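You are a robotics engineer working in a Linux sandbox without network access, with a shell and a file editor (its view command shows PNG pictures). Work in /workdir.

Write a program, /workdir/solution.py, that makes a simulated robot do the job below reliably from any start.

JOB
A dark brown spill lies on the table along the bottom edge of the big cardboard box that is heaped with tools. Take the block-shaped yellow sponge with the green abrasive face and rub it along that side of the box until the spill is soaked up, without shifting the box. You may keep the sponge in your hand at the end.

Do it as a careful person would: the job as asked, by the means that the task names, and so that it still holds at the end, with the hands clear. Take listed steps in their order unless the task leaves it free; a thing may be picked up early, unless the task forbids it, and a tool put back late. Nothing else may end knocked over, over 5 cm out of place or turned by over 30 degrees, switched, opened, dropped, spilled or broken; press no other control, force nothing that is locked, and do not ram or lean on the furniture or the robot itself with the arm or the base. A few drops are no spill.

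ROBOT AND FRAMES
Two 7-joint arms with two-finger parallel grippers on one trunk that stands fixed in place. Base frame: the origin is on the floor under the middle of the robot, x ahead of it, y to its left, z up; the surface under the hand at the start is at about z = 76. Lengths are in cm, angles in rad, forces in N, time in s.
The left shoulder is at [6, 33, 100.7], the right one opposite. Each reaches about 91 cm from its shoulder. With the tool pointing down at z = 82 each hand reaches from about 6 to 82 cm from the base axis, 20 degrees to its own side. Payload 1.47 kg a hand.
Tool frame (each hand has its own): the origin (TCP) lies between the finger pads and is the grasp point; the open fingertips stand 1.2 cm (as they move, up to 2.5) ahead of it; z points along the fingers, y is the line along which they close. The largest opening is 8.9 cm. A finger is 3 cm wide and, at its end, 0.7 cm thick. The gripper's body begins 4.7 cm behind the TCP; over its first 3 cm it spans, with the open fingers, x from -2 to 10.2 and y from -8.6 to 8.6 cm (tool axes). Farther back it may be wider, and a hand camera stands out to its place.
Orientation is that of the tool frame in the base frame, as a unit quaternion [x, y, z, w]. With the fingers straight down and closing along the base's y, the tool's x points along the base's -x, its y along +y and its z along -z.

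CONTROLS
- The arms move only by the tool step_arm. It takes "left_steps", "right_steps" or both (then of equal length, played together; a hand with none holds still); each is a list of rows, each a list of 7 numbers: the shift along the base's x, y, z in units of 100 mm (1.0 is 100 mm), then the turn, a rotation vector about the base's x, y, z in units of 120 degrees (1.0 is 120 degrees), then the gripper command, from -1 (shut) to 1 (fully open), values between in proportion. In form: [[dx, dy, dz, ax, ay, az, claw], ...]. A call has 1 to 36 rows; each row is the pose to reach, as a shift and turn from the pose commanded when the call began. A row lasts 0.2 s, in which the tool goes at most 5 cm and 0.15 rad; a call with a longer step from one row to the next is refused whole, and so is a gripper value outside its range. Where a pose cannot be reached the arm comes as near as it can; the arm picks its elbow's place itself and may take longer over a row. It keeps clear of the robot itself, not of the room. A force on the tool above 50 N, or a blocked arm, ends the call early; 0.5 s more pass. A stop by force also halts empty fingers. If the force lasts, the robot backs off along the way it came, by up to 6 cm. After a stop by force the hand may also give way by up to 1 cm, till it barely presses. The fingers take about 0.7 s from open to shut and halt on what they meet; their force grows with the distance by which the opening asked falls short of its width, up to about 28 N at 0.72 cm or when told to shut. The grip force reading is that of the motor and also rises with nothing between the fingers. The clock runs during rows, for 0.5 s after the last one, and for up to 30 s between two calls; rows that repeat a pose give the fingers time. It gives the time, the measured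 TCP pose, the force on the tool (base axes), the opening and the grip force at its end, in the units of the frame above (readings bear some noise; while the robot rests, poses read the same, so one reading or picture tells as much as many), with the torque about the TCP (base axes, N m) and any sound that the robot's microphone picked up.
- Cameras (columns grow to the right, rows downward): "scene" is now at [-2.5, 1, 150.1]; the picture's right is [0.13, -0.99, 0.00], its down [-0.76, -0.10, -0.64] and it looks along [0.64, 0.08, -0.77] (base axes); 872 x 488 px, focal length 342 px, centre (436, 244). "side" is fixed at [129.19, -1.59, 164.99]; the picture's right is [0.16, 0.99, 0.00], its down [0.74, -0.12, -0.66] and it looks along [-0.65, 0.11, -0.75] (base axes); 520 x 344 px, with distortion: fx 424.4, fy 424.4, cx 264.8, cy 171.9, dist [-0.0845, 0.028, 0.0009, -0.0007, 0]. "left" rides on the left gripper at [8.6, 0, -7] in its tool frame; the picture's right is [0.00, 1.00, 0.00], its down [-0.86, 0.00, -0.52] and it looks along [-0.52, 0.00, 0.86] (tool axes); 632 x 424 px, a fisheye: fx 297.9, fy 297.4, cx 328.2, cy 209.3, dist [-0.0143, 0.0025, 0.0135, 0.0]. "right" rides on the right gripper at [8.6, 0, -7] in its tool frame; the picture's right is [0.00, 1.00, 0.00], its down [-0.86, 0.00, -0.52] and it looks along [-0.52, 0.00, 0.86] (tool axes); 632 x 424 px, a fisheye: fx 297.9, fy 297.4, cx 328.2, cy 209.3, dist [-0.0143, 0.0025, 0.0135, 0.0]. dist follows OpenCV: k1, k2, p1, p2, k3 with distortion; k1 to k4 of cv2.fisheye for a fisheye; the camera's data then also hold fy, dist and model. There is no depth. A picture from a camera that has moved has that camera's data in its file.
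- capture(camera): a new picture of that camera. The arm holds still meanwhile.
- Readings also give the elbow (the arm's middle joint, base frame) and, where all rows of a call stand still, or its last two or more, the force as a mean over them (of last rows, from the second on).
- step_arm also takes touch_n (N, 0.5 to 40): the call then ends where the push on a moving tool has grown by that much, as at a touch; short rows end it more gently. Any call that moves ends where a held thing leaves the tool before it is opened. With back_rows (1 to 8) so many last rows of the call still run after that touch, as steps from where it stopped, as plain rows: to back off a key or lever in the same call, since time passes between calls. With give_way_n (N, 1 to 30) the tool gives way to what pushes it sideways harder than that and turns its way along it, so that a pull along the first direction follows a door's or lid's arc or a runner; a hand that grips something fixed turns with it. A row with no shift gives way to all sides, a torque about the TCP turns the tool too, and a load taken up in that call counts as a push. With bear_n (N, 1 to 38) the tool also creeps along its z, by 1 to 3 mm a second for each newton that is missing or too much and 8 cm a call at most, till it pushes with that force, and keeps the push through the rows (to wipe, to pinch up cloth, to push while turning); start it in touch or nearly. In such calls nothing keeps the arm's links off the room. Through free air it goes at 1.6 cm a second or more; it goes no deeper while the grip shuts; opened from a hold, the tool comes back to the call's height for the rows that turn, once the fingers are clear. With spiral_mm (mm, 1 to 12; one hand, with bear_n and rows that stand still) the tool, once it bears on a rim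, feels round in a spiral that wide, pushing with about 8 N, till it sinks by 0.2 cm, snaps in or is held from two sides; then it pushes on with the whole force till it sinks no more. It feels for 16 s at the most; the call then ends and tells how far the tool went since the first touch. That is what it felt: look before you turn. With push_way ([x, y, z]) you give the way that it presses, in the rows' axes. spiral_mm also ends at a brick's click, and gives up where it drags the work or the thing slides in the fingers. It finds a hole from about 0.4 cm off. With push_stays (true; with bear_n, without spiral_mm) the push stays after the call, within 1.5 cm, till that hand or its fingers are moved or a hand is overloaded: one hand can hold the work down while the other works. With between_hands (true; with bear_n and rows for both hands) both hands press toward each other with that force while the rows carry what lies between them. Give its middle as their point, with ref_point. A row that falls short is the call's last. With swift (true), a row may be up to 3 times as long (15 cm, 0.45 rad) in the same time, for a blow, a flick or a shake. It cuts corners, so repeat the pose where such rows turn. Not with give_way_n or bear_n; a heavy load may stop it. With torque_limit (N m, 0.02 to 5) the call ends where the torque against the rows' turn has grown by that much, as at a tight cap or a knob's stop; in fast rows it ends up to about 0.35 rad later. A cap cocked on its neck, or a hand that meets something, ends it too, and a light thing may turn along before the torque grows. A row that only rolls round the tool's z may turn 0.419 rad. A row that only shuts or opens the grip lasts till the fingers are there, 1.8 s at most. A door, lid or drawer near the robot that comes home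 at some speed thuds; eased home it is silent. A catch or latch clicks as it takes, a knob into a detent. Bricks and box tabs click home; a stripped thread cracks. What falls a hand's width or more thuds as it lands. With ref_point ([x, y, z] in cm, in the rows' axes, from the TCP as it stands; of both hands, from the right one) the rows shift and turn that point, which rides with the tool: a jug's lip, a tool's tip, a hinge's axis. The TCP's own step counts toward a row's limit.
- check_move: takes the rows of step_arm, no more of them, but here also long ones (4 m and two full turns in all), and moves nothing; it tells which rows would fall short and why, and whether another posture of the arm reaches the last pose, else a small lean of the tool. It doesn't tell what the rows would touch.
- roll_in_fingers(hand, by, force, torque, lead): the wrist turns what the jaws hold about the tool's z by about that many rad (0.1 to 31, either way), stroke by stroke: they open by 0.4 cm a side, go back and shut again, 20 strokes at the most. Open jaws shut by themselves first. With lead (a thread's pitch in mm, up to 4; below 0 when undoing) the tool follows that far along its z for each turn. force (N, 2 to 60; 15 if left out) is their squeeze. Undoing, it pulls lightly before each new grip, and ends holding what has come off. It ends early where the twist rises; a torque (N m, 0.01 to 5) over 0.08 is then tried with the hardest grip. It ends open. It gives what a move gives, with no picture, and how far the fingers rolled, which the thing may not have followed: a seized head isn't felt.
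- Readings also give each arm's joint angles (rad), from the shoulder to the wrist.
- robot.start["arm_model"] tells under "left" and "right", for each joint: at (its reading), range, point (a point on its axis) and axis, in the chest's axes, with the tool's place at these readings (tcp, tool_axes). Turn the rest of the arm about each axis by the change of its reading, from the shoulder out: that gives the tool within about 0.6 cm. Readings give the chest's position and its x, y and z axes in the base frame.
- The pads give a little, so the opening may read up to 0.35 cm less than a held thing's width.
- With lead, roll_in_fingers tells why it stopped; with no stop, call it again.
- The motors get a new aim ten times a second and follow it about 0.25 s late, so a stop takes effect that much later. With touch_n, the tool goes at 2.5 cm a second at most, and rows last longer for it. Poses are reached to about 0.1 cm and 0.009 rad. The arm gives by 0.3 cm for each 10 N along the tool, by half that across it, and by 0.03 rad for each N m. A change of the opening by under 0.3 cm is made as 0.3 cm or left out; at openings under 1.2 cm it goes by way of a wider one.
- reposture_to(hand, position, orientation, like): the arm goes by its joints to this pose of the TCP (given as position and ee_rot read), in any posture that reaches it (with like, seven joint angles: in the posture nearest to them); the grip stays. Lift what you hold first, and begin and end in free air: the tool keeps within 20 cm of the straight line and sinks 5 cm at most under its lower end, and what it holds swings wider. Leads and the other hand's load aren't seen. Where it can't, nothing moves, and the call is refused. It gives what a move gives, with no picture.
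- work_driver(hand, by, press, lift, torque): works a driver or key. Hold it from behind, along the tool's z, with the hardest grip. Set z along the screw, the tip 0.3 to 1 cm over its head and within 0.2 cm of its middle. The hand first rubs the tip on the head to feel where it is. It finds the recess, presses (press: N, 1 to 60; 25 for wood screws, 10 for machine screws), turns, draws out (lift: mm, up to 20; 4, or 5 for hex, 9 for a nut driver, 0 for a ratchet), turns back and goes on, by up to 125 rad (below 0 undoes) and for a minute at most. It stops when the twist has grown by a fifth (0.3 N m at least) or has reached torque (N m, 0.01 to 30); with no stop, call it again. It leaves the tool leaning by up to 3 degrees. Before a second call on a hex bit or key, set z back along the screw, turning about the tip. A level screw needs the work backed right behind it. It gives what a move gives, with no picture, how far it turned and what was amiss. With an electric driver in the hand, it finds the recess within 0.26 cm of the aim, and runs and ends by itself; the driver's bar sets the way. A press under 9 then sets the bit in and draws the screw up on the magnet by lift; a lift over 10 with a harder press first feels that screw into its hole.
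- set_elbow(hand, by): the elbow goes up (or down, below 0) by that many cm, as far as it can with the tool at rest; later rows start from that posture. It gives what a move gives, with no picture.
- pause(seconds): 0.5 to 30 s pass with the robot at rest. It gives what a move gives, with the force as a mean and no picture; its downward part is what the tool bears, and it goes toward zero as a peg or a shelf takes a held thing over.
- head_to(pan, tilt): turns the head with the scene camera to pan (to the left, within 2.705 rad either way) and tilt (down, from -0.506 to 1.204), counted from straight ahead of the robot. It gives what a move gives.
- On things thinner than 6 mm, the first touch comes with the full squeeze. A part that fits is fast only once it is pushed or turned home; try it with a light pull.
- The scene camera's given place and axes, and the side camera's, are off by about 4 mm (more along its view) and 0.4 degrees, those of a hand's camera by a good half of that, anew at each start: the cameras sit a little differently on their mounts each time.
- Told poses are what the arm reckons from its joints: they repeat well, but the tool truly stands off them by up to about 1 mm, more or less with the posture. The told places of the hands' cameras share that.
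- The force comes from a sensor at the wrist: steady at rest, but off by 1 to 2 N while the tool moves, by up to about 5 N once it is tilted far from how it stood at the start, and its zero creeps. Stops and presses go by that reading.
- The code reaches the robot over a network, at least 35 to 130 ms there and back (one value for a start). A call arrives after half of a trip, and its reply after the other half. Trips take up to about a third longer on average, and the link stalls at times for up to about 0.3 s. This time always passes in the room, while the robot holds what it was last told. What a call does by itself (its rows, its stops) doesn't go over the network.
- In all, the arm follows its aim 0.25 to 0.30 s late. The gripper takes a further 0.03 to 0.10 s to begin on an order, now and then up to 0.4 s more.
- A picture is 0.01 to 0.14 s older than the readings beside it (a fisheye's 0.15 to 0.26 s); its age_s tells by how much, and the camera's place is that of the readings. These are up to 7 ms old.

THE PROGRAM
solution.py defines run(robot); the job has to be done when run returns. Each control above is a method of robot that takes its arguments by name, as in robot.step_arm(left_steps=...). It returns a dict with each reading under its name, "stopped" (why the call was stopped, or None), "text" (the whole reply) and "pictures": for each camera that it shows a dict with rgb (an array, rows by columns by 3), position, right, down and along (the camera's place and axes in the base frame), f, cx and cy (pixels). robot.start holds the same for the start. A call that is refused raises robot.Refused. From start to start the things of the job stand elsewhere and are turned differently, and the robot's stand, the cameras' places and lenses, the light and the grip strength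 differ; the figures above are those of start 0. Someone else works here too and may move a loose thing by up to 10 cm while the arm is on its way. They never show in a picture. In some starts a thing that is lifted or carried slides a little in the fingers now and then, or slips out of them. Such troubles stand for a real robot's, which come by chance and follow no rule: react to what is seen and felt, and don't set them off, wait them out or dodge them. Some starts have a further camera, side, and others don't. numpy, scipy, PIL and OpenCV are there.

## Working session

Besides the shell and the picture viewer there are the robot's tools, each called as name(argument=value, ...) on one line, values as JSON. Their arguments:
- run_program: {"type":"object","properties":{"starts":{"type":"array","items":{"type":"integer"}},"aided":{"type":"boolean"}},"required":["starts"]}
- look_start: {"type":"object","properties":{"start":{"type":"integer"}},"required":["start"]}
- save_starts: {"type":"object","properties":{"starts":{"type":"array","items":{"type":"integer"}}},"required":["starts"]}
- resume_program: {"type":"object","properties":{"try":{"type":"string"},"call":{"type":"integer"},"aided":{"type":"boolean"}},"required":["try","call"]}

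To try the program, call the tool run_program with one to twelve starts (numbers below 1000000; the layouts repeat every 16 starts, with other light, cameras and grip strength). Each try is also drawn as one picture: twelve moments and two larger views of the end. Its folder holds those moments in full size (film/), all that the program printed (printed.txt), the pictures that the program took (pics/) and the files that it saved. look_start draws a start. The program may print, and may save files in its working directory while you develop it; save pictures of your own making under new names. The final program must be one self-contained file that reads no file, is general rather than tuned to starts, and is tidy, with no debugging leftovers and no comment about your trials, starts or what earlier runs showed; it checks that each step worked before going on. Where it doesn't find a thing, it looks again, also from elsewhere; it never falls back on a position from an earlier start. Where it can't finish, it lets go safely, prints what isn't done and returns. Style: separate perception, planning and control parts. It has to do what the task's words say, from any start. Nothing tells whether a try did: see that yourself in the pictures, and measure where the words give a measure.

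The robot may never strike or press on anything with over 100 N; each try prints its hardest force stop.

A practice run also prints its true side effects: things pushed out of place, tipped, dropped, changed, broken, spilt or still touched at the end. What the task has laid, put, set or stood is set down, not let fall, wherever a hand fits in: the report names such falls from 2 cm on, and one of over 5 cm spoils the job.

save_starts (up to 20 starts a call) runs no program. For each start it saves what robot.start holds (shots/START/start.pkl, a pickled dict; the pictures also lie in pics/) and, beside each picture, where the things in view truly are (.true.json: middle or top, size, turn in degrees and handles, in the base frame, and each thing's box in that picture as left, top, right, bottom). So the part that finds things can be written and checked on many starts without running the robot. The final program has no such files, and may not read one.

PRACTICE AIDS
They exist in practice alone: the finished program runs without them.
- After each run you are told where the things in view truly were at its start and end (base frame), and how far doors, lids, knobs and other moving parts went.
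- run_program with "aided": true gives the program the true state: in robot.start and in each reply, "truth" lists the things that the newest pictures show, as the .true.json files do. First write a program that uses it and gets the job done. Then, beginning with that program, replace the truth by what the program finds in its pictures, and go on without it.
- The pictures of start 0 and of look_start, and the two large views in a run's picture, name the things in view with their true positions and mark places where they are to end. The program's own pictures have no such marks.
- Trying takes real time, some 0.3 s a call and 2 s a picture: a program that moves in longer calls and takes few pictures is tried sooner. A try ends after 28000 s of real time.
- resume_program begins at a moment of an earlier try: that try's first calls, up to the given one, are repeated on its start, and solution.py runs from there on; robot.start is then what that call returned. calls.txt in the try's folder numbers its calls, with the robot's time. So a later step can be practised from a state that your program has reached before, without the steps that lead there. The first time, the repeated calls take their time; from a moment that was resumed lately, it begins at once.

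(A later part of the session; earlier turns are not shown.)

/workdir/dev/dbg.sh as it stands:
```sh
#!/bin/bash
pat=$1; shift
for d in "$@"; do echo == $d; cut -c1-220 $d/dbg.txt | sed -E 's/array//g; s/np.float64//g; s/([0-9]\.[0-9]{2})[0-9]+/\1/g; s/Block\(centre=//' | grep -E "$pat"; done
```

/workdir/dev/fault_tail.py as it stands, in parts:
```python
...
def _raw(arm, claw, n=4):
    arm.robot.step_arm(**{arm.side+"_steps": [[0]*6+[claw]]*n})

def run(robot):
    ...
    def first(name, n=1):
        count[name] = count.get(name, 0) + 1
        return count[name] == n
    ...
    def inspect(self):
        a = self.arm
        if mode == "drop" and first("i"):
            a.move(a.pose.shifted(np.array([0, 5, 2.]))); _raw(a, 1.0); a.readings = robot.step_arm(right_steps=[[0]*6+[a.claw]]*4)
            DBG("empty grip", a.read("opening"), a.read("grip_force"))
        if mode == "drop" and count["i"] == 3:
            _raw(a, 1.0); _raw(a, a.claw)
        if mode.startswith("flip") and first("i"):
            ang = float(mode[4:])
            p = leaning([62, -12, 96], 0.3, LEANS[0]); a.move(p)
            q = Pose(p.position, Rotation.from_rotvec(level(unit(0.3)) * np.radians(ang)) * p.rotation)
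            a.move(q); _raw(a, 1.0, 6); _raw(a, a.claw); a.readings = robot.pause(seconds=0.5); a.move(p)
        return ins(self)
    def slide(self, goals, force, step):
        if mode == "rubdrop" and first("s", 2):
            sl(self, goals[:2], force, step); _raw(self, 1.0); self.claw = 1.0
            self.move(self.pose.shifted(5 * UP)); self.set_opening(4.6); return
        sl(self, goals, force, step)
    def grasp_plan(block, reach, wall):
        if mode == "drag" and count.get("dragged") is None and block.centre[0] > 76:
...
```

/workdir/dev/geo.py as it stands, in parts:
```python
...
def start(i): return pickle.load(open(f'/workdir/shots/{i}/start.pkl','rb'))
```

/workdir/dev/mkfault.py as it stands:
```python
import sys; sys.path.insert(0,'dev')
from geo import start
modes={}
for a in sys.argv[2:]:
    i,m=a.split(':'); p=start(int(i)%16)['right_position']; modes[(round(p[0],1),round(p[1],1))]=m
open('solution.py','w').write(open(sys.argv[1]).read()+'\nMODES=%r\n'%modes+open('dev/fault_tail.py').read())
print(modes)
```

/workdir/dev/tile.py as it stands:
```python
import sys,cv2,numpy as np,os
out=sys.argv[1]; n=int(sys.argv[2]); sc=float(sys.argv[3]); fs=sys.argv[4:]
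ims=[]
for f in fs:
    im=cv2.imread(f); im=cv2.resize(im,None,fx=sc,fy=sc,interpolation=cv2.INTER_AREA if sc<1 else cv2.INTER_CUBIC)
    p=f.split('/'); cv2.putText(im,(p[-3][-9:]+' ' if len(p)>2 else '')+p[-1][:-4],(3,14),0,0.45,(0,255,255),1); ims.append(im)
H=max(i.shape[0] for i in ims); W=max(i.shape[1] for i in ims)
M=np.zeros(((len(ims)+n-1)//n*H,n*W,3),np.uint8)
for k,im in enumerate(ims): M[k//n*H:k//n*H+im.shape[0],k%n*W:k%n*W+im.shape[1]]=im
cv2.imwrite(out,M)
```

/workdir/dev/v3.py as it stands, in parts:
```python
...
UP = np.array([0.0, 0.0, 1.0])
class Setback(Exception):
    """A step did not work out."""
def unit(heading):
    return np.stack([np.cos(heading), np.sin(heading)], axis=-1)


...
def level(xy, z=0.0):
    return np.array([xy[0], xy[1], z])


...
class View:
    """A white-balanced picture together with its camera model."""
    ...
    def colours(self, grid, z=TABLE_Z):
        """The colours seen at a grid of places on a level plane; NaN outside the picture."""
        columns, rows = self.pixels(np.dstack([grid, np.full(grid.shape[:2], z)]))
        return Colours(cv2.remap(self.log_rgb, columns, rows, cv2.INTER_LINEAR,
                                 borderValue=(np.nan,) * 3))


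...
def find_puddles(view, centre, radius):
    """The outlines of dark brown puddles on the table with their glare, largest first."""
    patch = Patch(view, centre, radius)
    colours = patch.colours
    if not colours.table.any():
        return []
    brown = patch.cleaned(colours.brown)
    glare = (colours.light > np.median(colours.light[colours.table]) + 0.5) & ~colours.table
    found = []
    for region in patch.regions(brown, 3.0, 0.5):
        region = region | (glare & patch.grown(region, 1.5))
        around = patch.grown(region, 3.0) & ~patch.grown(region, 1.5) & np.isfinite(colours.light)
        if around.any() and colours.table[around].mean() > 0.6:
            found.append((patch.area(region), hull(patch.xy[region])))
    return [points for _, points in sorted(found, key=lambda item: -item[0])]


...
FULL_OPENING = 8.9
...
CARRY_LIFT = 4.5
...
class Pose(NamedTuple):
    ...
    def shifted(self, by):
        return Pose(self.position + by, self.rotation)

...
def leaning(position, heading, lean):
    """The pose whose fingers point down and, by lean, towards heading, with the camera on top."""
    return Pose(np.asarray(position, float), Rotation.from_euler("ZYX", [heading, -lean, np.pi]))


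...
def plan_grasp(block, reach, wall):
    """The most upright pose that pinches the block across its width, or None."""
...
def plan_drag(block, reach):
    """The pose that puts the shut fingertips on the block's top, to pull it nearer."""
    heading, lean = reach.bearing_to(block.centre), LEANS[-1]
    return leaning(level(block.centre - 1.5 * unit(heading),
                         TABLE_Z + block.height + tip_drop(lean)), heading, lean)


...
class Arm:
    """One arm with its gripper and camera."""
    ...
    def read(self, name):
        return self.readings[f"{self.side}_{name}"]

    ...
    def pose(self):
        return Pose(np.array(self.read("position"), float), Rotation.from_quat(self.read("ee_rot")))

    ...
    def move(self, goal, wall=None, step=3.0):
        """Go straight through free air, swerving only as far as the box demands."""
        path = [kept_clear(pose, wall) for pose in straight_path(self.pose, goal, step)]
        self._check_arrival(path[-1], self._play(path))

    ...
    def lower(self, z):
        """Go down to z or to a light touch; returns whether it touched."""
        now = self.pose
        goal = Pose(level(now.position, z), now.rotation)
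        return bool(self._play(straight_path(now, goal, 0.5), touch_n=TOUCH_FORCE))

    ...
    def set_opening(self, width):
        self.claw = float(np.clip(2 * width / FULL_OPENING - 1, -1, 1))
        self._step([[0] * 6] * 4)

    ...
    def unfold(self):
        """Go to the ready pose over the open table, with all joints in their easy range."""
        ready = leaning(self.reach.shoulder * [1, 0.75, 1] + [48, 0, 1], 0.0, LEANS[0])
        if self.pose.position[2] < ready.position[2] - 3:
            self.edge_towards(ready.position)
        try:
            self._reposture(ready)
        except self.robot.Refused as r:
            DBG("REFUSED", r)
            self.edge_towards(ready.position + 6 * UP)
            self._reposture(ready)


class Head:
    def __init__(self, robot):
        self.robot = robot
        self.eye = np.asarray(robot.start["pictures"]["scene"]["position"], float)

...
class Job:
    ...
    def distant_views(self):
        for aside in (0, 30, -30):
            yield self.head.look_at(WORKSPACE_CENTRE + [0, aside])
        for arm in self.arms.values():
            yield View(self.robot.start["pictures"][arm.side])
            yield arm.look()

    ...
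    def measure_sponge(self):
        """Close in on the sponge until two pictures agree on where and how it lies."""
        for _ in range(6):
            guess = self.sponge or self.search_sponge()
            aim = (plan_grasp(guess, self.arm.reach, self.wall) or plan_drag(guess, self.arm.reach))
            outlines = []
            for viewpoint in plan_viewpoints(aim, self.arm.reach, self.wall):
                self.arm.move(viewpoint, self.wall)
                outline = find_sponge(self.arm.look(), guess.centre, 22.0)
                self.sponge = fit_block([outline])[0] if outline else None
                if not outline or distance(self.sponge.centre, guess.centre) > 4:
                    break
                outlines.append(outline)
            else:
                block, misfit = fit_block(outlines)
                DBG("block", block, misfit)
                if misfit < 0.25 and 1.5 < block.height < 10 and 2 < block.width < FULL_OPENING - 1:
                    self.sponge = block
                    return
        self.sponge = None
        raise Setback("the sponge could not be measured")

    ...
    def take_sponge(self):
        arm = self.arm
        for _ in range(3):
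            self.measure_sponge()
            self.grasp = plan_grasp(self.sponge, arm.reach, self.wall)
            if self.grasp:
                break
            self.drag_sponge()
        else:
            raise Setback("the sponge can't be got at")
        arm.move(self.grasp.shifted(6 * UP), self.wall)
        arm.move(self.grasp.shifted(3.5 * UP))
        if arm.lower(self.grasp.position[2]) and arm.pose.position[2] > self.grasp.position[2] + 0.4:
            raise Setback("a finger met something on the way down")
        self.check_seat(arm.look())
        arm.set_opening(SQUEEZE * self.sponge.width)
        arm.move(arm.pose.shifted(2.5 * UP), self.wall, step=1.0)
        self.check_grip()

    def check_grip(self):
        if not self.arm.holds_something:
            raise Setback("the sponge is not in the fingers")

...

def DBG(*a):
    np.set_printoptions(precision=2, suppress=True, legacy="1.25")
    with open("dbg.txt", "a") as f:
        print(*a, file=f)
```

run_program(starts=[0,3,12,43])

```text
start 0: the program ran to its end; ended at 136 s after 76 calls; force stops 0; side effects: none; picture: runs/012_start0/film.png
truly, at the start (base frame, cm): sponge middle [69.6, -25.0, 77.6]; banana box middle [75.1, 39.9, 88.0], turned -90.0 degrees; rack strap pack middle [57.6, 26.7, 95.4], turned -90.0 degrees; wall plug box middle [58.8, 29.0, 90.1], turned -89.0 degrees; curtain ring bag middle [55.3, 35.9, 96.6], turned -91.0 degrees; tube spanner middle [64.3, 30.9, 95.9], turned -88.0 degrees; tube patch box middle [61.5, 34.4, 94.9], turned -92.0 degrees; nail box middle [58.8, 29.4, 81.3], turned -89.0 degrees; eye bolt middle [61.0, 40.1, 96.4], turned -82.0 degrees; pulley block middle [56.7, 43.8, 92.7], turned -90.0 degrees;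 drill plug middle [68.6, 34.8, 91.4], turned -100.0 degrees; rubber sheet roll middle [72.1, 27.2, 86.1], turned -86.0 degrees; torn carton middle [65.2, 39.8, 94.3], turned -87.0 degrees; tack box middle [69.8, 34.5, 83.1], turned -89.0 degrees; hex key wallet middle [68.6, 43.6, 95.5], turned -98.0 degrees; drill chuck middle [75.2, 34.1, 89.5], turned to 0.0 degrees (shut 0.0, open 360.0)
truly, at the end (base frame, cm): sponge middle [62.2, -0.8, 83.8]; banana box middle [75.1, 39.9, 88.0], turned -90.0 degrees; curtain ring bag middle [55.3, 35.9, 96.6], turned -91.0 degrees; rack strap pack middle [57.6, 26.7, 95.4], turned -90.0 degrees; rubber sheet roll middle [72.1, 27.2, 86.1], turned -86.0 degrees; wall plug box middle [58.8, 29.0, 90.1], turned -89.0 degrees; nail box middle [58.8, 29.4, 81.3], turned -89.0 degrees; pulley block middle [56.7, 43.8, 92.7], turned -90.0 degrees; tube patch box middle [61.5, 34.4, 94.9], turned -92.0 degrees; eye bolt middle [61.0, 40.1, 96.4], turned -82.0 degrees; tube spanner middle [64.3, 30.9, 95.9], turned -88.0 degrees; sander start button middle [60.0, 50.0, 100.5], slid to -0.0 (shut 0.0, open 0.3); tack box middle [69.8, 34.5, 83.1], turned -89.0 degrees; drill plug middle [68.6, 34.8, 91.4], turned -100.0 degrees; drill chuck middle [75.2, 34.1, 89.5], turned to 0.0 degrees (shut 0.0, open 360.0); torn carton middle [65.2, 39.8, 94.3], turned -87.0 degrees
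truly, parts that move: drill chuck turns from 0 (shut) to 360 (open) degrees: 0 at the start, 0 to 0 on the way, 0 at the end; sander start button slides from 0 (shut) to 3 (open) mm: -0 at the start, -0 to -0 on the way, -0 at the end
mode flip80
Setback: the sponge is not in the fingers.
Done: the spill is soaked up; the sponge stays in the hand, clear of the box.

start 3: the program ran to its end; ended at 139 s after 73 calls; force stops 0; side effects: none; picture: runs/012_start3/film.png
truly, at the start (base frame, cm): sponge middle [59.8, -15.1, 77.6]; banana box middle [70.1, 44.9, 88.0], turned -90.0 degrees; rack strap pack middle [52.6, 31.7, 95.4], turned -90.0 degrees; wall plug box middle [53.8, 34.0, 90.1], turned -89.0 degrees; curtain ring bag middle [50.3, 40.9, 96.6], turned -91.0 degrees; tube spanner middle [59.3, 35.9, 95.9], turned -88.0 degrees; tube patch box middle [56.5, 39.4, 94.9], turned -92.0 degrees; wire brush middle [73.5, -39.0, 78.0], turned -88.0 degrees; nail box middle [53.8, 34.4, 81.3], turned -89.0 degrees; eye bolt middle [56.0, 45.1, 96.4], turned -82.0 degrees; rubber sheet roll middle [67.1, 32.2, 86.1], turned -86.0 degrees; drill plug middle [63.6, 39.8, 91.4], turned -100.0 degrees; pulley block middle [51.7, 48.8, 92.7], turned -90.0 degrees; torn carton middle [60.2, 44.8, 94.3], turned -87.0 degrees; tack box middle [64.8, 39.5, 83.1], turned -89.0 degrees; hex key wallet middle [63.6, 48.6, 95.5], turned -98.0 degrees
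truly, at the end (base frame, cm): sponge middle [57.4, 4.6, 81.6]; banana box middle [70.1, 44.9, 88.0], turned -90.0 degrees; rack strap pack middle [52.6, 31.7, 95.4], turned -90.0 degrees; curtain ring bag middle [50.3, 40.9, 96.6], turned -91.0 degrees; wall plug box middle [53.8, 34.0, 90.1], turned -89.0 degrees; rubber sheet roll middle [67.1, 32.2, 86.1], turned -86.0 degrees; tube patch box middle [56.5, 39.4, 94.9], turned -92.0 degrees; nail box middle [53.8, 34.4, 81.3], turned -89.0 degrees; eye bolt middle [56.0, 45.1, 96.4], turned -82.0 degrees; pulley block middle [51.7, 48.8, 92.7], turned -90.0 degrees; tube spanner middle [59.3, 35.9, 95.9], turned -88.0 degrees; sander start button middle [55.0, 55.0, 100.5], slid to -0.0 (shut 0.0, open 0.3); tack box middle [64.8, 39.5, 83.1], turned -89.0 degrees; torn carton middle [60.2, 44.8, 94.3], turned -87.0 degrees; drill plug middle [63.6, 39.8, 91.4], turned -100.0 degrees; steel rod middle [86.6, 29.5, 99.1], turned -6.0 degrees
truly, parts that move: sander start button slides from 0 (shut) to 3 (open) mm: -0 at the start, -0 to -0 on the way, -0 at the end
mode flip55
Setback: the sponge is not in the fingers.
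Done: the spill is soaked up; the sponge stays in the hand, clear of the box.

start 12: the program ran to its end; ended at 134 s after 71 calls; force stops 0; side effects: none; picture: runs/012_start12/film.png
truly, at the start (base frame, cm): sponge middle [54.7, -2.7, 77.6]; banana box middle [70.1, 39.9, 88.0], turned -90.0 degrees; rack strap pack middle [52.6, 26.7, 95.4], turned -90.0 degrees; curtain ring bag middle [50.3, 35.9, 96.6], turned -91.0 degrees; wall plug box middle [53.8, 29.0, 90.1], turned -89.0 degrees; tube patch box middle [56.5, 34.4, 94.9], turned -92.0 degrees; tube spanner middle [59.3, 30.9, 95.9], turned -88.0 degrees; eye bolt middle [56.0, 40.1, 96.4], turned -82.0 degrees; pulley block middle [51.7, 43.8, 92.7], turned -90.0 degrees; nail box middle [53.8, 29.4, 81.3], turned -89.0 degrees; drill plug middle [63.6, 34.8, 91.4], turned -100.0 degrees; torn carton middle [60.2, 39.8, 94.3], turned -87.0 degrees; sander start button middle [55.0, 50.0, 100.5], slid to -0.0 (shut 0.0, open 0.3); rubber sheet roll middle [67.1, 27.2, 86.1], turned -86.0 degrees; hex key wallet middle [63.6, 43.6, 95.5], turned -98.0 degrees; staple box middle [57.1, 41.6, 83.0], turned -90.0 degrees
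truly, at the end (base frame, cm): sponge middle [58.0, -0.5, 81.6]; banana box middle [70.1, 39.9, 88.0], turned -90.0 degrees; curtain ring bag middle [50.3, 35.9, 96.6], turned -91.0 degrees; rack strap pack middle [52.6, 26.7, 95.4], turned -90.0 degrees; tube patch box middle [56.5, 34.4, 94.9], turned -92.0 degrees; wall plug box middle [53.8, 29.0, 90.1], turned -89.0 degrees; pulley block middle [51.7, 43.8, 92.7], turned -90.0 degrees; eye bolt middle [56.0, 40.1, 96.4], turned -82.0 degrees; rubber sheet roll middle [67.1, 27.2, 86.1], turned -86.0 degrees; nail box middle [53.8, 29.4, 81.3], turned -89.0 degrees; tube spanner middle [59.3, 30.9, 95.9], turned -88.0 degrees; sander start button middle [55.0, 50.0, 100.5], slid to -0.0 (shut 0.0, open 0.3); torn carton middle [60.2, 39.8, 94.3], turned -87.0 degrees; tack box middle [64.8, 34.5, 83.1], turned -89.0 degrees; drill plug middle [63.6, 34.8, 91.4], turned -100.0 degrees; hex key wallet middle [63.6, 43.6, 95.5], turned -98.0 degrees
truly, parts that move: sander start button slides from 0 (shut) to 3 (open) mm: -0 at the start, -0 to -0 on the way, -0 at the end; drill chuck turns from 0 (shut) to 360 (open) degrees: 0 at the start, 0 to 0 on the way, 0 at the end
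mode flip-65
Setback: the sponge is not in the fingers.
Done: the spill is soaked up; the sponge stays in the hand, clear of the box.

start 43: the program ran to its end; ended at 90 s after 46 calls; force stops 0; side effects: none; picture: runs/012_start43/film.png
truly, at the start (base frame, cm): sponge middle [74.4, -16.5, 77.6]; banana box middle [75.1, 34.9, 88.0], turned -90.0 degrees; rack strap pack middle [57.6, 21.7, 95.4], turned -90.0 degrees; curtain ring bag middle [55.3, 30.9, 96.6], turned -91.0 degrees; wall plug box middle [58.8, 24.0, 90.1], turned -89.0 degrees; tube patch box middle [61.5, 29.4, 94.9], turned -92.0 degrees; tube spanner middle [64.3, 25.9, 95.9], turned -88.0 degrees; nail box middle [58.8, 24.4, 81.3], turned -89.0 degrees; eye bolt middle [61.0, 35.1, 96.4], turned -82.0 degrees; pulley block middle [56.7, 38.8, 92.7], turned -90.0 degrees; drill plug middle [68.6, 29.8, 91.4], turned -100.0 degrees; torn carton middle [65.2, 34.8, 94.3], turned -87.0 degrees; rubber sheet roll middle [72.1, 22.2, 86.1], turned -86.0 degrees; sander start button middle [60.0, 45.0, 100.5], slid to -0.0 (shut 0.0, open 0.3); staple box middle [62.1, 36.6, 83.0], turned -90.0 degrees; hex key wallet middle [68.6, 38.6, 95.5], turned -98.0 degrees
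truly, at the end (base frame, cm): sponge middle [62.4, -5.8, 81.5]; banana box middle [75.1, 34.9, 88.0], turned -90.0 degrees; curtain ring bag middle [55.3, 30.9, 96.6], turned -91.0 degrees; rubber sheet roll middle [72.1, 22.2, 86.1], turned -86.0 degrees; rack strap pack middle [57.6, 21.7, 95.4], turned -90.0 degrees; pulley block middle [56.7, 38.8, 92.7], turned -90.0 degrees; nail box middle [58.8, 24.4, 81.3], turned -89.0 degrees; wall plug box middle [58.8, 24.0, 90.1], turned -89.0 degrees; eye bolt middle [61.0, 35.1, 96.4], turned -82.0 degrees; tube patch box middle [61.5, 29.4, 94.9], turned -92.0 degrees; sander start button middle [60.0, 45.0, 100.5], slid to -0.0 (shut 0.0, open 0.3); tube spanner middle [64.3, 25.9, 95.9], turned -88.0 degrees; tack box middle [69.8, 29.5, 83.1], turned -89.0 degrees; drill plug middle [68.6, 29.8, 91.4], turned -100.0 degrees; drill chuck middle [75.2, 29.1, 89.5], turned to 0.0 degrees (shut 0.0, open 360.0); torn carton middle [65.2, 34.8, 94.3], turned -87.0 degrees
truly, parts that move: sander start button slides from 0 (shut) to 3 (open) mm: -0 at the start, -0 to -0 on the way, -0 at the end; drill chuck turns from 0 (shut) to 360 (open) degrees: 0 at the start, 0 to 0 on the way, 0 at the end
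mode none
Done: the spill is soaked up; the sponge stays in the hand, clear of the box.
```

```bash
cd /workdir; dev/dbg.sh 'block|tint|^grasp|unfold|seat|REF|rub' runs/012_start0 | cut -c1-150;  dev/dbg.sh 'block|tint|unfold|REF' runs/012_start{3,12,43}; python3 dev/tile.py dev/t.png 4 0.5 $(ls runs/012_start0/pics/*_right.png | tail -6) $(ls runs/012_start3/pics/*_right.png | tail -5| sed -n '1p;3p;5p') $(ls runs/012_start12/pics/*_right.png | tail -5| sed -n '1p;3p;5p')
```

```text
== runs/012_start0
unfold [ 0.03 -0.33  0.15  2.48 -0.16  0.4   0.33]
block ([ 69.75, -24.97]), heading=0.32, length=9.26, width=6.28, height=2.87) 0.04
seat [ 0.09 -0.07] -0.00 9.55 6.51
grasp [ 69.27 -25.13  79.64] 0.32 0.61 [0.19, 0.53, 0.00, 1.96, 1.08, 0.07, -1.18]
unfold [ 0.01 -0.33  0.17  2.47 -0.15  0.4   0.32]
block ([59.95,  1.71]), heading=5.02, length=9.42, width=3.25, height=5.77) 0.07
seat [-0.12  0.47] -0.0 8.36 3.28
grasp [60.1   1.23 80.52] 1.87 0.61 [0.44, 0.71, -0.08, 1.50, 0.78, 1.04, -1.94]
seat [0.32 0.49] -0.02 8.32 3.26
rub [56.36, 11.41, 80.12] [3.1, -0.8, 5.7] 8.2 [0.73, 0.65, 0.01, 1.78, 1.08, 0.23, -1.40]
rub [56.06, 12.83, 80.1] [3.1, -0.7, 5.5] 8.2 [0.73, 0.67, 0.03, 1.76, 0.99, 0.23, -1.3]
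rub [56.14, 11.45, 80.08] [3.5, 0.0, 6.1] 8.1 [0.65, 0.65, 0.09, 1.80, 0.96, 0.20, -1.31]
rub [56.14, 10.15, 80.1] [3.3, -0.2, 5.8] 8.2 [0.58, 0.63, 0.16, 1.84, 0.94, 0.18, -1.32]
seat [0.34 0.48] -0.01 8.5 3.27
tint 0.93
rub [56.32, 11.51, 80.09] [3.1, -0.4, 5.4] 8.3 [0.55, 0.66, 0.21, 1.81, 0.86, 0.15, -1.26]
rub [56.11, 12.78, 80.13] [3.3, -1.0, 5.8] 8.1 [0.57, 0.68, 0.20, 1.79, 0.77, 0.16, -1.16]
rub [56.07, 11.51, 80.1] [3.2, -0.2, 5.8] 8.2 [0.51, 0.66, 0.25, 1.83, 0.74, 0.13, -1.17]
rub [56.07, 10.18, 80.11] [3.3, -0.5, 5.7] 7.9 [0.44, 0.65, 0.31, 1.87, 0.72, 0.12, -1.17]
seat [0.31 0.52] -0.02 8.54 3.31
tint 0.02
== runs/012_start3
unfold [ 0.04 -0.33  0.14  2.48 -0.18  0.4   0.33]
block ([ 59.68, -15.41]), heading=0.67, length=9.09, width=6.06, height=3.97) 0.06
unfold [ 0.03 -0.33  0.15  2.48 -0.17  0.39  0.33]
block ([58.94, -0.3 ]), heading=0.35, length=9.30, width=6.36, height=3.27) 0.05
tint 1.09
tint 0.01
== runs/012_start12
unfold [ 0.04 -0.33  0.14  2.47 -0.16  0.4   0.32]
block ([55.05, -2.35]), heading=2.30, length=9.44, width=6.44, height=2.37) 0.05
unfold [ 0.   -0.33  0.18  2.48 -0.13  0.39  0.3 ]
block ([ 68.19, -23.78]), heading=0.76, length=9.55, width=6.48, height=2.15) 0.05
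tint 0.71
tint 0.03
== runs/012_start43
unfold [ 0.05 -0.33  0.14  2.48 -0.18  0.39  0.34]
block ([ 74.17, -16.78]), heading=2.89, length=9.30, width=6.31, height=2.77) 0.02
tint 1.06
tint 0.02
```

View /workdir/dev/t.png

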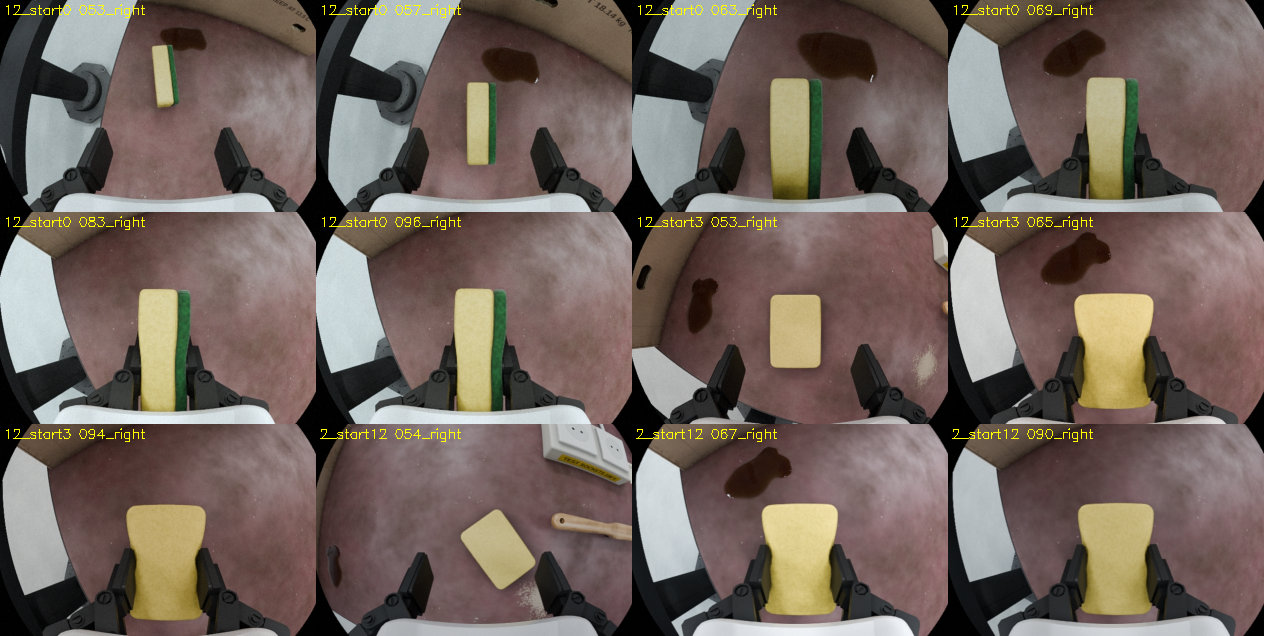

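```bash
cd /workdir; python3 - <<'EOF'
p='dev/v3.py'; s=open(p).read()
def rep(a,b):
    global s
    assert s.count(a)==1,(s.count(a),a)
    s=s.replace(a,b)
rep("1.5 < block.height < 10","1 < block.height < 10")
rep("arm.move(arm.pose.shifted(2.5 * UP), self.wall, step=1.0)","arm.move(self.grasp.shifted(CARRY_LIFT * UP), self.wall, 1.0)")
rep("colours.table[around].mean() > 0.6","(colours.table | colours.sponge)[around].mean() > 0.6")
rep('''        self.robot = robot
        self.head = Head(robot)''','''        self.start_pictures = robot.start["pictures"]
        self.head = Head(robot)''')
rep('View(self.robot.start["pictures"][arm.side])','View(self.start_pictures[arm.side])')
open(p,'w').write(s)
EOF
cat > dev/strip.py <<'EOF'
import sys,re
s=open(sys.argv[1]).read()
s=s[:s.index('def DBG(')].rstrip()+'\n'
s=''.join(l for l in s.splitlines(True) if 'DBG(' not in l).replace('Refused as r:','Refused:')
open('solution.py','w').write(s)
EOF
python3 dev/strip.py dev/v3.py; sed -n '500,900p' solution.py; awk 'length>100{print FILENAME": "FNR": "length}' solution.py; python3 -m pyflakes solution.py 2>&1 | head
```

```text
        lanes = np.linspace(inner, outer, int(np.ceil((outer - inner) / LANE_SPACING)) + 1)
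        strokes = [[pose_at(station, gap, heading)
                    for station in (stations.min() - 1, stations.max() + 1)]
                   for gap in (lanes.mean(), *lanes)]
        if min(reach.spare(pose) for stroke in strokes for pose in stroke) > REACH_SPARE:
            lookout = pose_at((site.centre - wall.point) @ along,
                              wall.gap(site.centre) + LOOKOUT_GAP, heading)
            return Rubbing(strokes, lookout.shifted(CARRY_LIFT * UP))
    raise Setback("the spill is out of reach")


# ---------------------------------------------------------------------------------------------
# Control
# ---------------------------------------------------------------------------------------------

MOST_ROWS = 36
EASY_JOINTS = [0.0, 0.0, 0.0, 2.2, 0.0, 0.5, 0.0]
TOUCH_FORCE = 3.0
HOLD_FORCE = 1.5


class Arm:
    """One arm with its gripper and camera."""

    def __init__(self, robot, side):
        self.robot, self.side = robot, side
        self.readings = robot.start
        self.reach = Reach(robot.start["arm_model"][side], np.array(robot.start["chest position"]))
        self.claw = 1.0

    def read(self, name):
        return self.readings[f"{self.side}_{name}"]

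    @property
    def pose(self):
        return Pose(np.array(self.read("position"), float), Rotation.from_quat(self.read("ee_rot")))

    @property
    def holds_something(self):
        return self.claw < 1 and self.read("opening") > 1 and self.read("grip_force") > HOLD_FORCE

    @property
    def twisted(self):
        """Whether shoulder or wrist have flipped over, which costs reach."""
        return np.abs(self.read("joint angles")[0:5:2]).max() > 1.6

    def look(self):
        """A picture from the hand, once it has come to rest."""
        self.readings = self.robot.pause(seconds=0.5)
        return View(self.robot.capture(camera=self.side)["pictures"][self.side])

    def _step(self, rows, **options):
        rows = [[*map(float, row), self.claw] for row in rows]
        self.readings = self.robot.step_arm(**{f"{self.side}_steps": rows}, **options)
        return self.readings["stopped"]

    def _play(self, path, **options):
        """Go through the poses; returns why the arm stopped early, or None."""
        for first in range(0, len(path), MOST_ROWS):
            now = self.pose
            rows = [[*(pose.position - now.position) / 10,
                     *(pose.rotation * now.rotation.inv()).as_rotvec() / np.radians(120)]
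                    for pose in path[first:first + MOST_ROWS]]
            stopped = self._step(rows, **options)
            if stopped:
                return stopped
        return None

    def _check_arrival(self, goal, stopped):
        if stopped:
            raise Setback(f"a move was cut short: {stopped}")
        now = self.pose
        if (distance(now.position, goal.position) > 1.2
                or (goal.rotation * now.rotation.inv()).magnitude() > 0.08):
            raise Setback("the hand did not get to its pose")

    def move(self, goal, wall=None, step=3.0):
        """Go straight through free air, swerving only as far as the box demands."""
        path = [kept_clear(pose, wall) for pose in straight_path(self.pose, goal, step)]
        self._check_arrival(path[-1], self._play(path))

    def edge_towards(self, position):
        """Go straight through free air as far towards position as the joints allow."""
        now = self.pose
        stopped = self._play(straight_path(now, Pose(position, now.rotation), 3.0))
        if stopped:
            raise Setback(f"a move was cut short: {stopped}")

    def lower(self, z):
        """Go down to z or to a light touch; returns whether it touched."""
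        now = self.pose
        goal = Pose(level(now.position, z), now.rotation)
        return bool(self._play(straight_path(now, goal, 0.5), touch_n=TOUCH_FORCE))

    def slide(self, goals, force, step):
        """Go through the goals' places while pressing down with force."""
        path = [self.pose]
        for goal in goals:
            path += straight_path(
                path[-1], Pose(level(goal.position, path[0].position[2]), goal.rotation), step)
        stopped = self._play(path[1:], bear_n=force, push_way=[0, 0, -1])
        now = self.pose
        self._check_arrival(Pose(level(path[-1].position, now.position[2]), now.rotation), stopped)

    def set_opening(self, width):
        self.claw = float(np.clip(2 * width / FULL_OPENING - 1, -1, 1))
        self._step([[0] * 6] * 4)

    def draw_back(self):
        """Pull the hand straight back from the table's things, then up before its shoulder."""
        rest = self.reach.shoulder * [1, 0.9, 1] + [26, 0, 9]
        self.edge_towards(np.minimum(self.pose.position, [rest[0], np.inf, np.inf]))
        self.edge_towards(rest)

    def _reposture(self, goal):
        self.readings = self.robot.reposture_to(
            hand=self.side, position=goal.position.tolist(),
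            orientation=goal.rotation.as_quat().tolist(), like=EASY_JOINTS)
        self._check_arrival(goal, self.readings["stopped"])

    def unfold(self):
        """Go to the ready pose over the open table, with all joints in their easy range."""
        ready = leaning(self.reach.shoulder * [1, 0.75, 1] + [48, 0, 1], 0.0, LEANS[0])
        if self.pose.position[2] < ready.position[2] - 3:
            self.edge_towards(ready.position)
        try:
            self._reposture(ready)
        except self.robot.Refused:
            self.edge_towards(ready.position + 6 * UP)
            self._reposture(ready)


class Head:
    def __init__(self, robot):
        self.robot = robot
        self.eye = np.asarray(robot.start["pictures"]["scene"]["position"], float)

    def look_at(self, xy):
        ray = level(xy, TABLE_Z) - self.eye
        self.robot.head_to(pan=bearing(ray), tilt=float(np.arctan2(-ray[2], np.hypot(*ray[:2]))))
        return View(self.robot.capture(camera="scene")["pictures"]["scene"])


# ---------------------------------------------------------------------------------------------
# The job
# ---------------------------------------------------------------------------------------------

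ATTEMPTS = 8
MOST_ROUNDS = 6
SQUEEZE = 0.75
RUB_FORCE = 6.0
DRAG_FORCE = 4.0
STEADY_TINT = 0.08


class Job:
    def __init__(self, robot):
        self.start_pictures = robot.start["pictures"]
        self.head = Head(robot)
        self.arms = {side: Arm(robot, side) for side in ("left", "right")}
        self.arm = None
        self.site = None
        self.sponge = None
        self.grasp = None
        self.surveyed = False

    @property
    def wall(self):
        return self.site.wall if self.site else None

    def get_ready(self):
        """Clear the view, find the spill and choose the arm on the open side of the box."""
        for arm in self.arms.values():
            arm.draw_back()
        for view in self.distant_views():
            self.site = self.site or find_site(view)
            self.sponge = self.sponge or spot_sponge(view)
            if self.site:
                break
        else:
            raise Setback("no spill was found beside a cardboard box")
        self.arm = self.arms["left" if self.wall.normal[1] > 0 else "right"]

    def distant_views(self):
        for aside in (0, 30, -30):
            yield self.head.look_at(WORKSPACE_CENTRE + [0, aside])
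        for arm in self.arms.values():
            yield View(self.start_pictures[arm.side])
            yield arm.look()

    def survey(self):
        """Measure the spill and the box's edge from near by."""
        pose = plan_survey(self.site, self.arm.reach)
        for aside in (0, -6, 6):
            self.arm.move(pose.shifted(aside * level(unit(pose.heading + np.pi / 2))), self.wall)
            site = find_site(self.arm.look(), self.site.centre, 20.0)
            if site:
                self.site, self.surveyed = site, True
                return
        raise Setback("the spill could not be made out from near by")

    def search_sponge(self):
        """Look over the table from several places until the sponge shows."""
        reach = self.arm.reach
        for ahead, inward in ((56, 10), (58, 26), (54, -8), (66, 10)):
            place = reach.shoulder + [ahead, -inward * np.sign(reach.shoulder[1]), 2]
            self.arm.move(leaning(place, reach.bearing_to(place[:2]), LEANS[0]), self.wall)
            block = spot_sponge(self.arm.look()) or spot_sponge(self.head.look_at(WORKSPACE_CENTRE))
            if block:
                return block
        raise Setback("the sponge is nowhere to be seen")

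    def measure_sponge(self):
        """Close in on the sponge until two pictures agree on where and how it lies."""
        for _ in range(6):
            guess = self.sponge or self.search_sponge()
            aim = (plan_grasp(guess, self.arm.reach, self.wall) or plan_drag(guess, self.arm.reach))
            outlines = []
            for viewpoint in plan_viewpoints(aim, self.arm.reach, self.wall):
                self.arm.move(viewpoint, self.wall)
                outline = find_sponge(self.arm.look(), guess.centre, 22.0)
                self.sponge = fit_block([outline])[0] if outline else None
                if not outline or distance(self.sponge.centre, guess.centre) > 4:
                    break
                outlines.append(outline)
            else:
                block, misfit = fit_block(outlines)
                if misfit < 0.25 and 1 < block.height < 10 and 2 < block.width < FULL_OPENING - 1:
                    self.sponge = block
                    return
        self.sponge = None
        raise Setback("the sponge could not be measured")

    def drag_sponge(self):
        """Pull a sponge that can't be pinched where it lies towards the open table by the spill."""
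        arm = self.arm
        pose = kept_clear(plan_drag(self.sponge, arm.reach), self.wall)
        way = self.site.centre + (LOOKOUT_GAP + 5) * self.wall.normal - self.sponge.centre
        way *= min(1.0, 16 / np.linalg.norm(way))
        arm.set_opening(0)
        arm.move(pose.shifted(2 * UP))
        if not arm.lower(pose.position[2] - 1.5):
            raise Setback("the fingertips did not meet the sponge")
        arm.slide([pose.shifted(level(way))], DRAG_FORCE, 1.0)
        arm.move(arm.pose.shifted(6 * UP), self.wall)
        arm.set_opening(FULL_OPENING)
        self.sponge = self.sponge._replace(centre=self.sponge.centre + way)

    def take_sponge(self):
        arm = self.arm
        for _ in range(3):
            self.measure_sponge()
            self.grasp = plan_grasp(self.sponge, arm.reach, self.wall)
            if self.grasp:
                break
            self.drag_sponge()
        else:
            raise Setback("the sponge can't be got at")
        arm.move(self.grasp.shifted(6 * UP), self.wall)
        arm.move(self.grasp.shifted(3.5 * UP))
        if arm.lower(self.grasp.position[2]) and arm.pose.position[2] > self.grasp.position[2] + 0.4:
            raise Setback("a finger met something on the way down")
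        self.check_seat(arm.look())
        arm.set_opening(SQUEEZE * self.sponge.width)
        arm.move(self.grasp.shifted(CARRY_LIFT * UP), self.wall, 1.0)
        self.check_grip()

    def check_grip(self):
        if not self.arm.holds_something:
            raise Setback("the sponge is not in the fingers")

    def check_seat(self, view):
        """Make sure that the picture shows the sponge squarely between the fingers."""
        pose = self.arm.pose
        centre = pose.position[:2] + PINCH_AHEAD * unit(pose.heading)
        top = pose.position[2] - self.grasp.position[2] + TABLE_Z + self.sponge.height
        outline = find_sponge(view, centre, 14.0, top)
        if outline is None:
            raise Setback("the sponge is not between the fingers")
        seen = bounding_block(outline.points, self.sponge.height)
        if (distance(seen.centre, centre) > 1.2 or abs(seen.length / self.sponge.length - 1) > 0.2
                or abs(wrap(seen.heading - pose.heading, np.pi)) > 0.2):
            raise Setback("the sponge sits askew in the fingers")

    def inspect(self):
        """Look at the spill's place from beside it; returns the puddles there and its tint map."""
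        arm = self.arm
        lookout = plan_rubbing(self.site, self.sponge, self.grasp, arm.reach).lookout
        arm.move(lookout, self.wall, 2.0)
        if arm.twisted and arm.holds_something:
            arm.unfold()
            arm.move(lookout, self.wall, 2.0)
        self.check_grip()
        view = arm.look()
        self.check_seat(view)
        puddles = [puddle for puddle in find_puddles(view, self.site.centre, 16.0)
                   if self.wall.gap(puddle).min() > 0]
        wall = find_wall(view, self.site.centre)
        if wall and abs(wall.gap(self.site.centre) - self.wall.gap(self.site.centre)) > 1:
            self.site = self.site._replace(wall=wall)
        return puddles, tint_map(view, self.site)

    def rub(self):
        """Rub to and fro along each lane."""
        arm = self.arm
        strokes = plan_rubbing(self.site, self.sponge, self.grasp, arm.reach).strokes
        arm.move(strokes[0][0].shifted(2.5 * UP), self.wall, 2.0)
        if not arm.lower(self.grasp.position[2] - 0.7):
            raise Setback("the sponge did not meet the table")
        for near, far in strokes:
            self.check_grip()
            arm.slide([near, far, near], RUB_FORCE, 1.2)
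            if arm.pose.position[2] - tip_drop(self.grasp.lean) < TABLE_Z + 0.15:
                raise Setback("the sponge has ridden up between the fingers")
        arm.move(arm.pose.shifted(2.5 * UP + level(self.wall.normal)), self.wall, 1.0)

    def soak_up(self):
        """Rub until nothing brown is left and a further round no longer changes the table."""
        puddles, tint = self.inspect()
        for _ in range(MOST_ROUNDS):
            self.site = self.site._replace(spill=hull(np.vstack([self.site.spill, *puddles])))
            self.rub()
            before, (puddles, tint) = tint, self.inspect()
            if not puddles and tint_change(before, tint) < STEADY_TINT:
                return
        raise Setback("rubbing does not take up all of the spill")

    def let_go(self):
        """Set down whatever the hand holds, open it and lift it clear."""
        arm = self.arm
        if arm.holds_something and arm.read("force")[2] < TOUCH_FORCE:
            arm.lower(TABLE_Z + tip_drop(arm.pose.lean) + 0.2)
        if self.grasp:
            self.sponge = self.sponge._replace(centre=arm.pose.position[:2], heading=arm.pose.heading)
            self.grasp = None
        arm.set_opening(FULL_OPENING)
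        now = arm.pose
        arm.move(now.shifted(max(0.0, TABLE_Z + 14 - now.position[2]) * UP), self.wall, 1.5)

    def attempt(self):
        """Do the job from wherever the last attempt left off."""
        if self.arm is None:
            self.get_ready()
        else:
            self.let_go()
        self.arm.unfold()
        if not self.surveyed:
            self.survey()
        self.take_sponge()
        self.soak_up()


def run(robot):
    job = Job(robot)
    for _ in range(ATTEMPTS):
        try:
            job.attempt()
            print("Done: the spill is soaked up; the sponge stays in the hand, clear of the box.")
            return
        except (Setback, robot.Refused) as setback:
            print(f"Setback: {setback}.")
    if job.arm:
        with suppress(Setback, robot.Refused):
            job.let_go()
    print("Not done: the spill is not known to be soaked up.")
solution.py: 760: 101
solution.py: 833: 102
python3.13: No module named pyflakes
```

```bash
cd /workdir; python3 - <<'EOF'
p='dev/v3.py'; s=open(p).read()
def rep(a,b):
    global s
    assert s.count(a)==1,(s.count(a),a)
    s=s.replace(a,b)
rep('''        if arm.twisted and arm.holds_something:
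            arm.unfold()
            arm.move(lookout, self.wall, 2.0)
        self.check_grip()
''','''        self.check_grip()
        if arm.twisted:
            raise Setback("the arm has twisted over and would not reach the whole spill")
''')
rep("aim = (plan_grasp(guess, self.arm.reach, self.wall) or plan_drag(guess, self.arm.reach))","aim = plan_grasp(guess, self.arm.reach, self.wall) or plan_drag(guess, self.arm.reach)")
rep('''        if arm.lower(self.grasp.position[2]) and arm.pose.position[2] > self.grasp.position[2] + 0.4:
''','''        touched = arm.lower(self.grasp.position[2])
        if touched and arm.pose.position[2] > self.grasp.position[2] + 0.4:
''')
rep('''        if self.grasp:
            self.sponge = self.sponge._replace(centre=arm.pose.position[:2], heading=arm.pose.heading)
            self.grasp = None
        arm.set_opening(FULL_OPENING)
        now = arm.pose
''','''        arm.set_opening(FULL_OPENING)
        now = arm.pose
        if self.grasp:
            self.sponge = self.sponge._replace(centre=now.position[:2], heading=now.heading)
            self.grasp = None
''')
rep('''    def take_sponge(self):
''','''    def take_sponge(self):
        """Pinch the sponge, looking once more before the fingers shut, and lift it."""
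''')
rep('''class Head:
''','''class Head:
    """The head with the scene camera."""

''')
rep('''class Job:
''','''class Job:
    """The steps of the job and what has been found out so far."""

''')
rep('''    def distant_views(self):
''','''    def distant_views(self):
        """One view of the table after another, taken only when asked for."""
''')
open(p,'w').write(s)

p='dev/fault_tail.py'; s=open(p).read()
rep('''        return ins(self)
''','''        if mode == "twist" and first("i"):
            old = Arm.twisted; Arm.twisted = True
            try: return ins(self)
            finally: Arm.twisted = old
        if mode.startswith("slid") and first("i"):
            g = self.grasp; w = a.claw; a.move(g.shifted(0.1 * UP), None, 1.0); _raw(a, 1.0); a.claw = 1.0
            by = {"slidA": level(2.0 * unit(g.heading)), "slidB": 1.3 * UP, "slidC": -0.5 * UP, "slidD": 0 * UP}[mode]
            q = g.shifted(by)
            if mode == "slidD": q = leaning(g.position + 0.2 * UP, g.heading, g.lean + 0.35)
            a.move(q); a.claw = w; _raw(a, w); a.move(q.shifted(4 * UP), None, 1.0); a.move(g.shifted(5.5 * UP), None, 1.0)
        return ins(self)
''')
rep('''        sl(self, goals, force, step)
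''','''        if mode == "stall" and first("s", 2):
            sl(self, goals[:2], force, step); raise Setback("injected")
        sl(self, goals, force, step)
''')
open(p,'w').write(s)
EOF
python3 dev/mkfault.py dev/v3.py 4:twist 6:slidA 9:slidB 11:slidC 13:slidD 15:stall && python3 -c "import solution"
```

```text
{(41.5, -20.6): 'twist', (44.9, -11.4): 'slidA', (42.3, -19.0): 'slidB', (42.2, -18.8): 'slidC', (41.2, -21.1): 'slidD', (44.6, -24.2): 'stall'}
```

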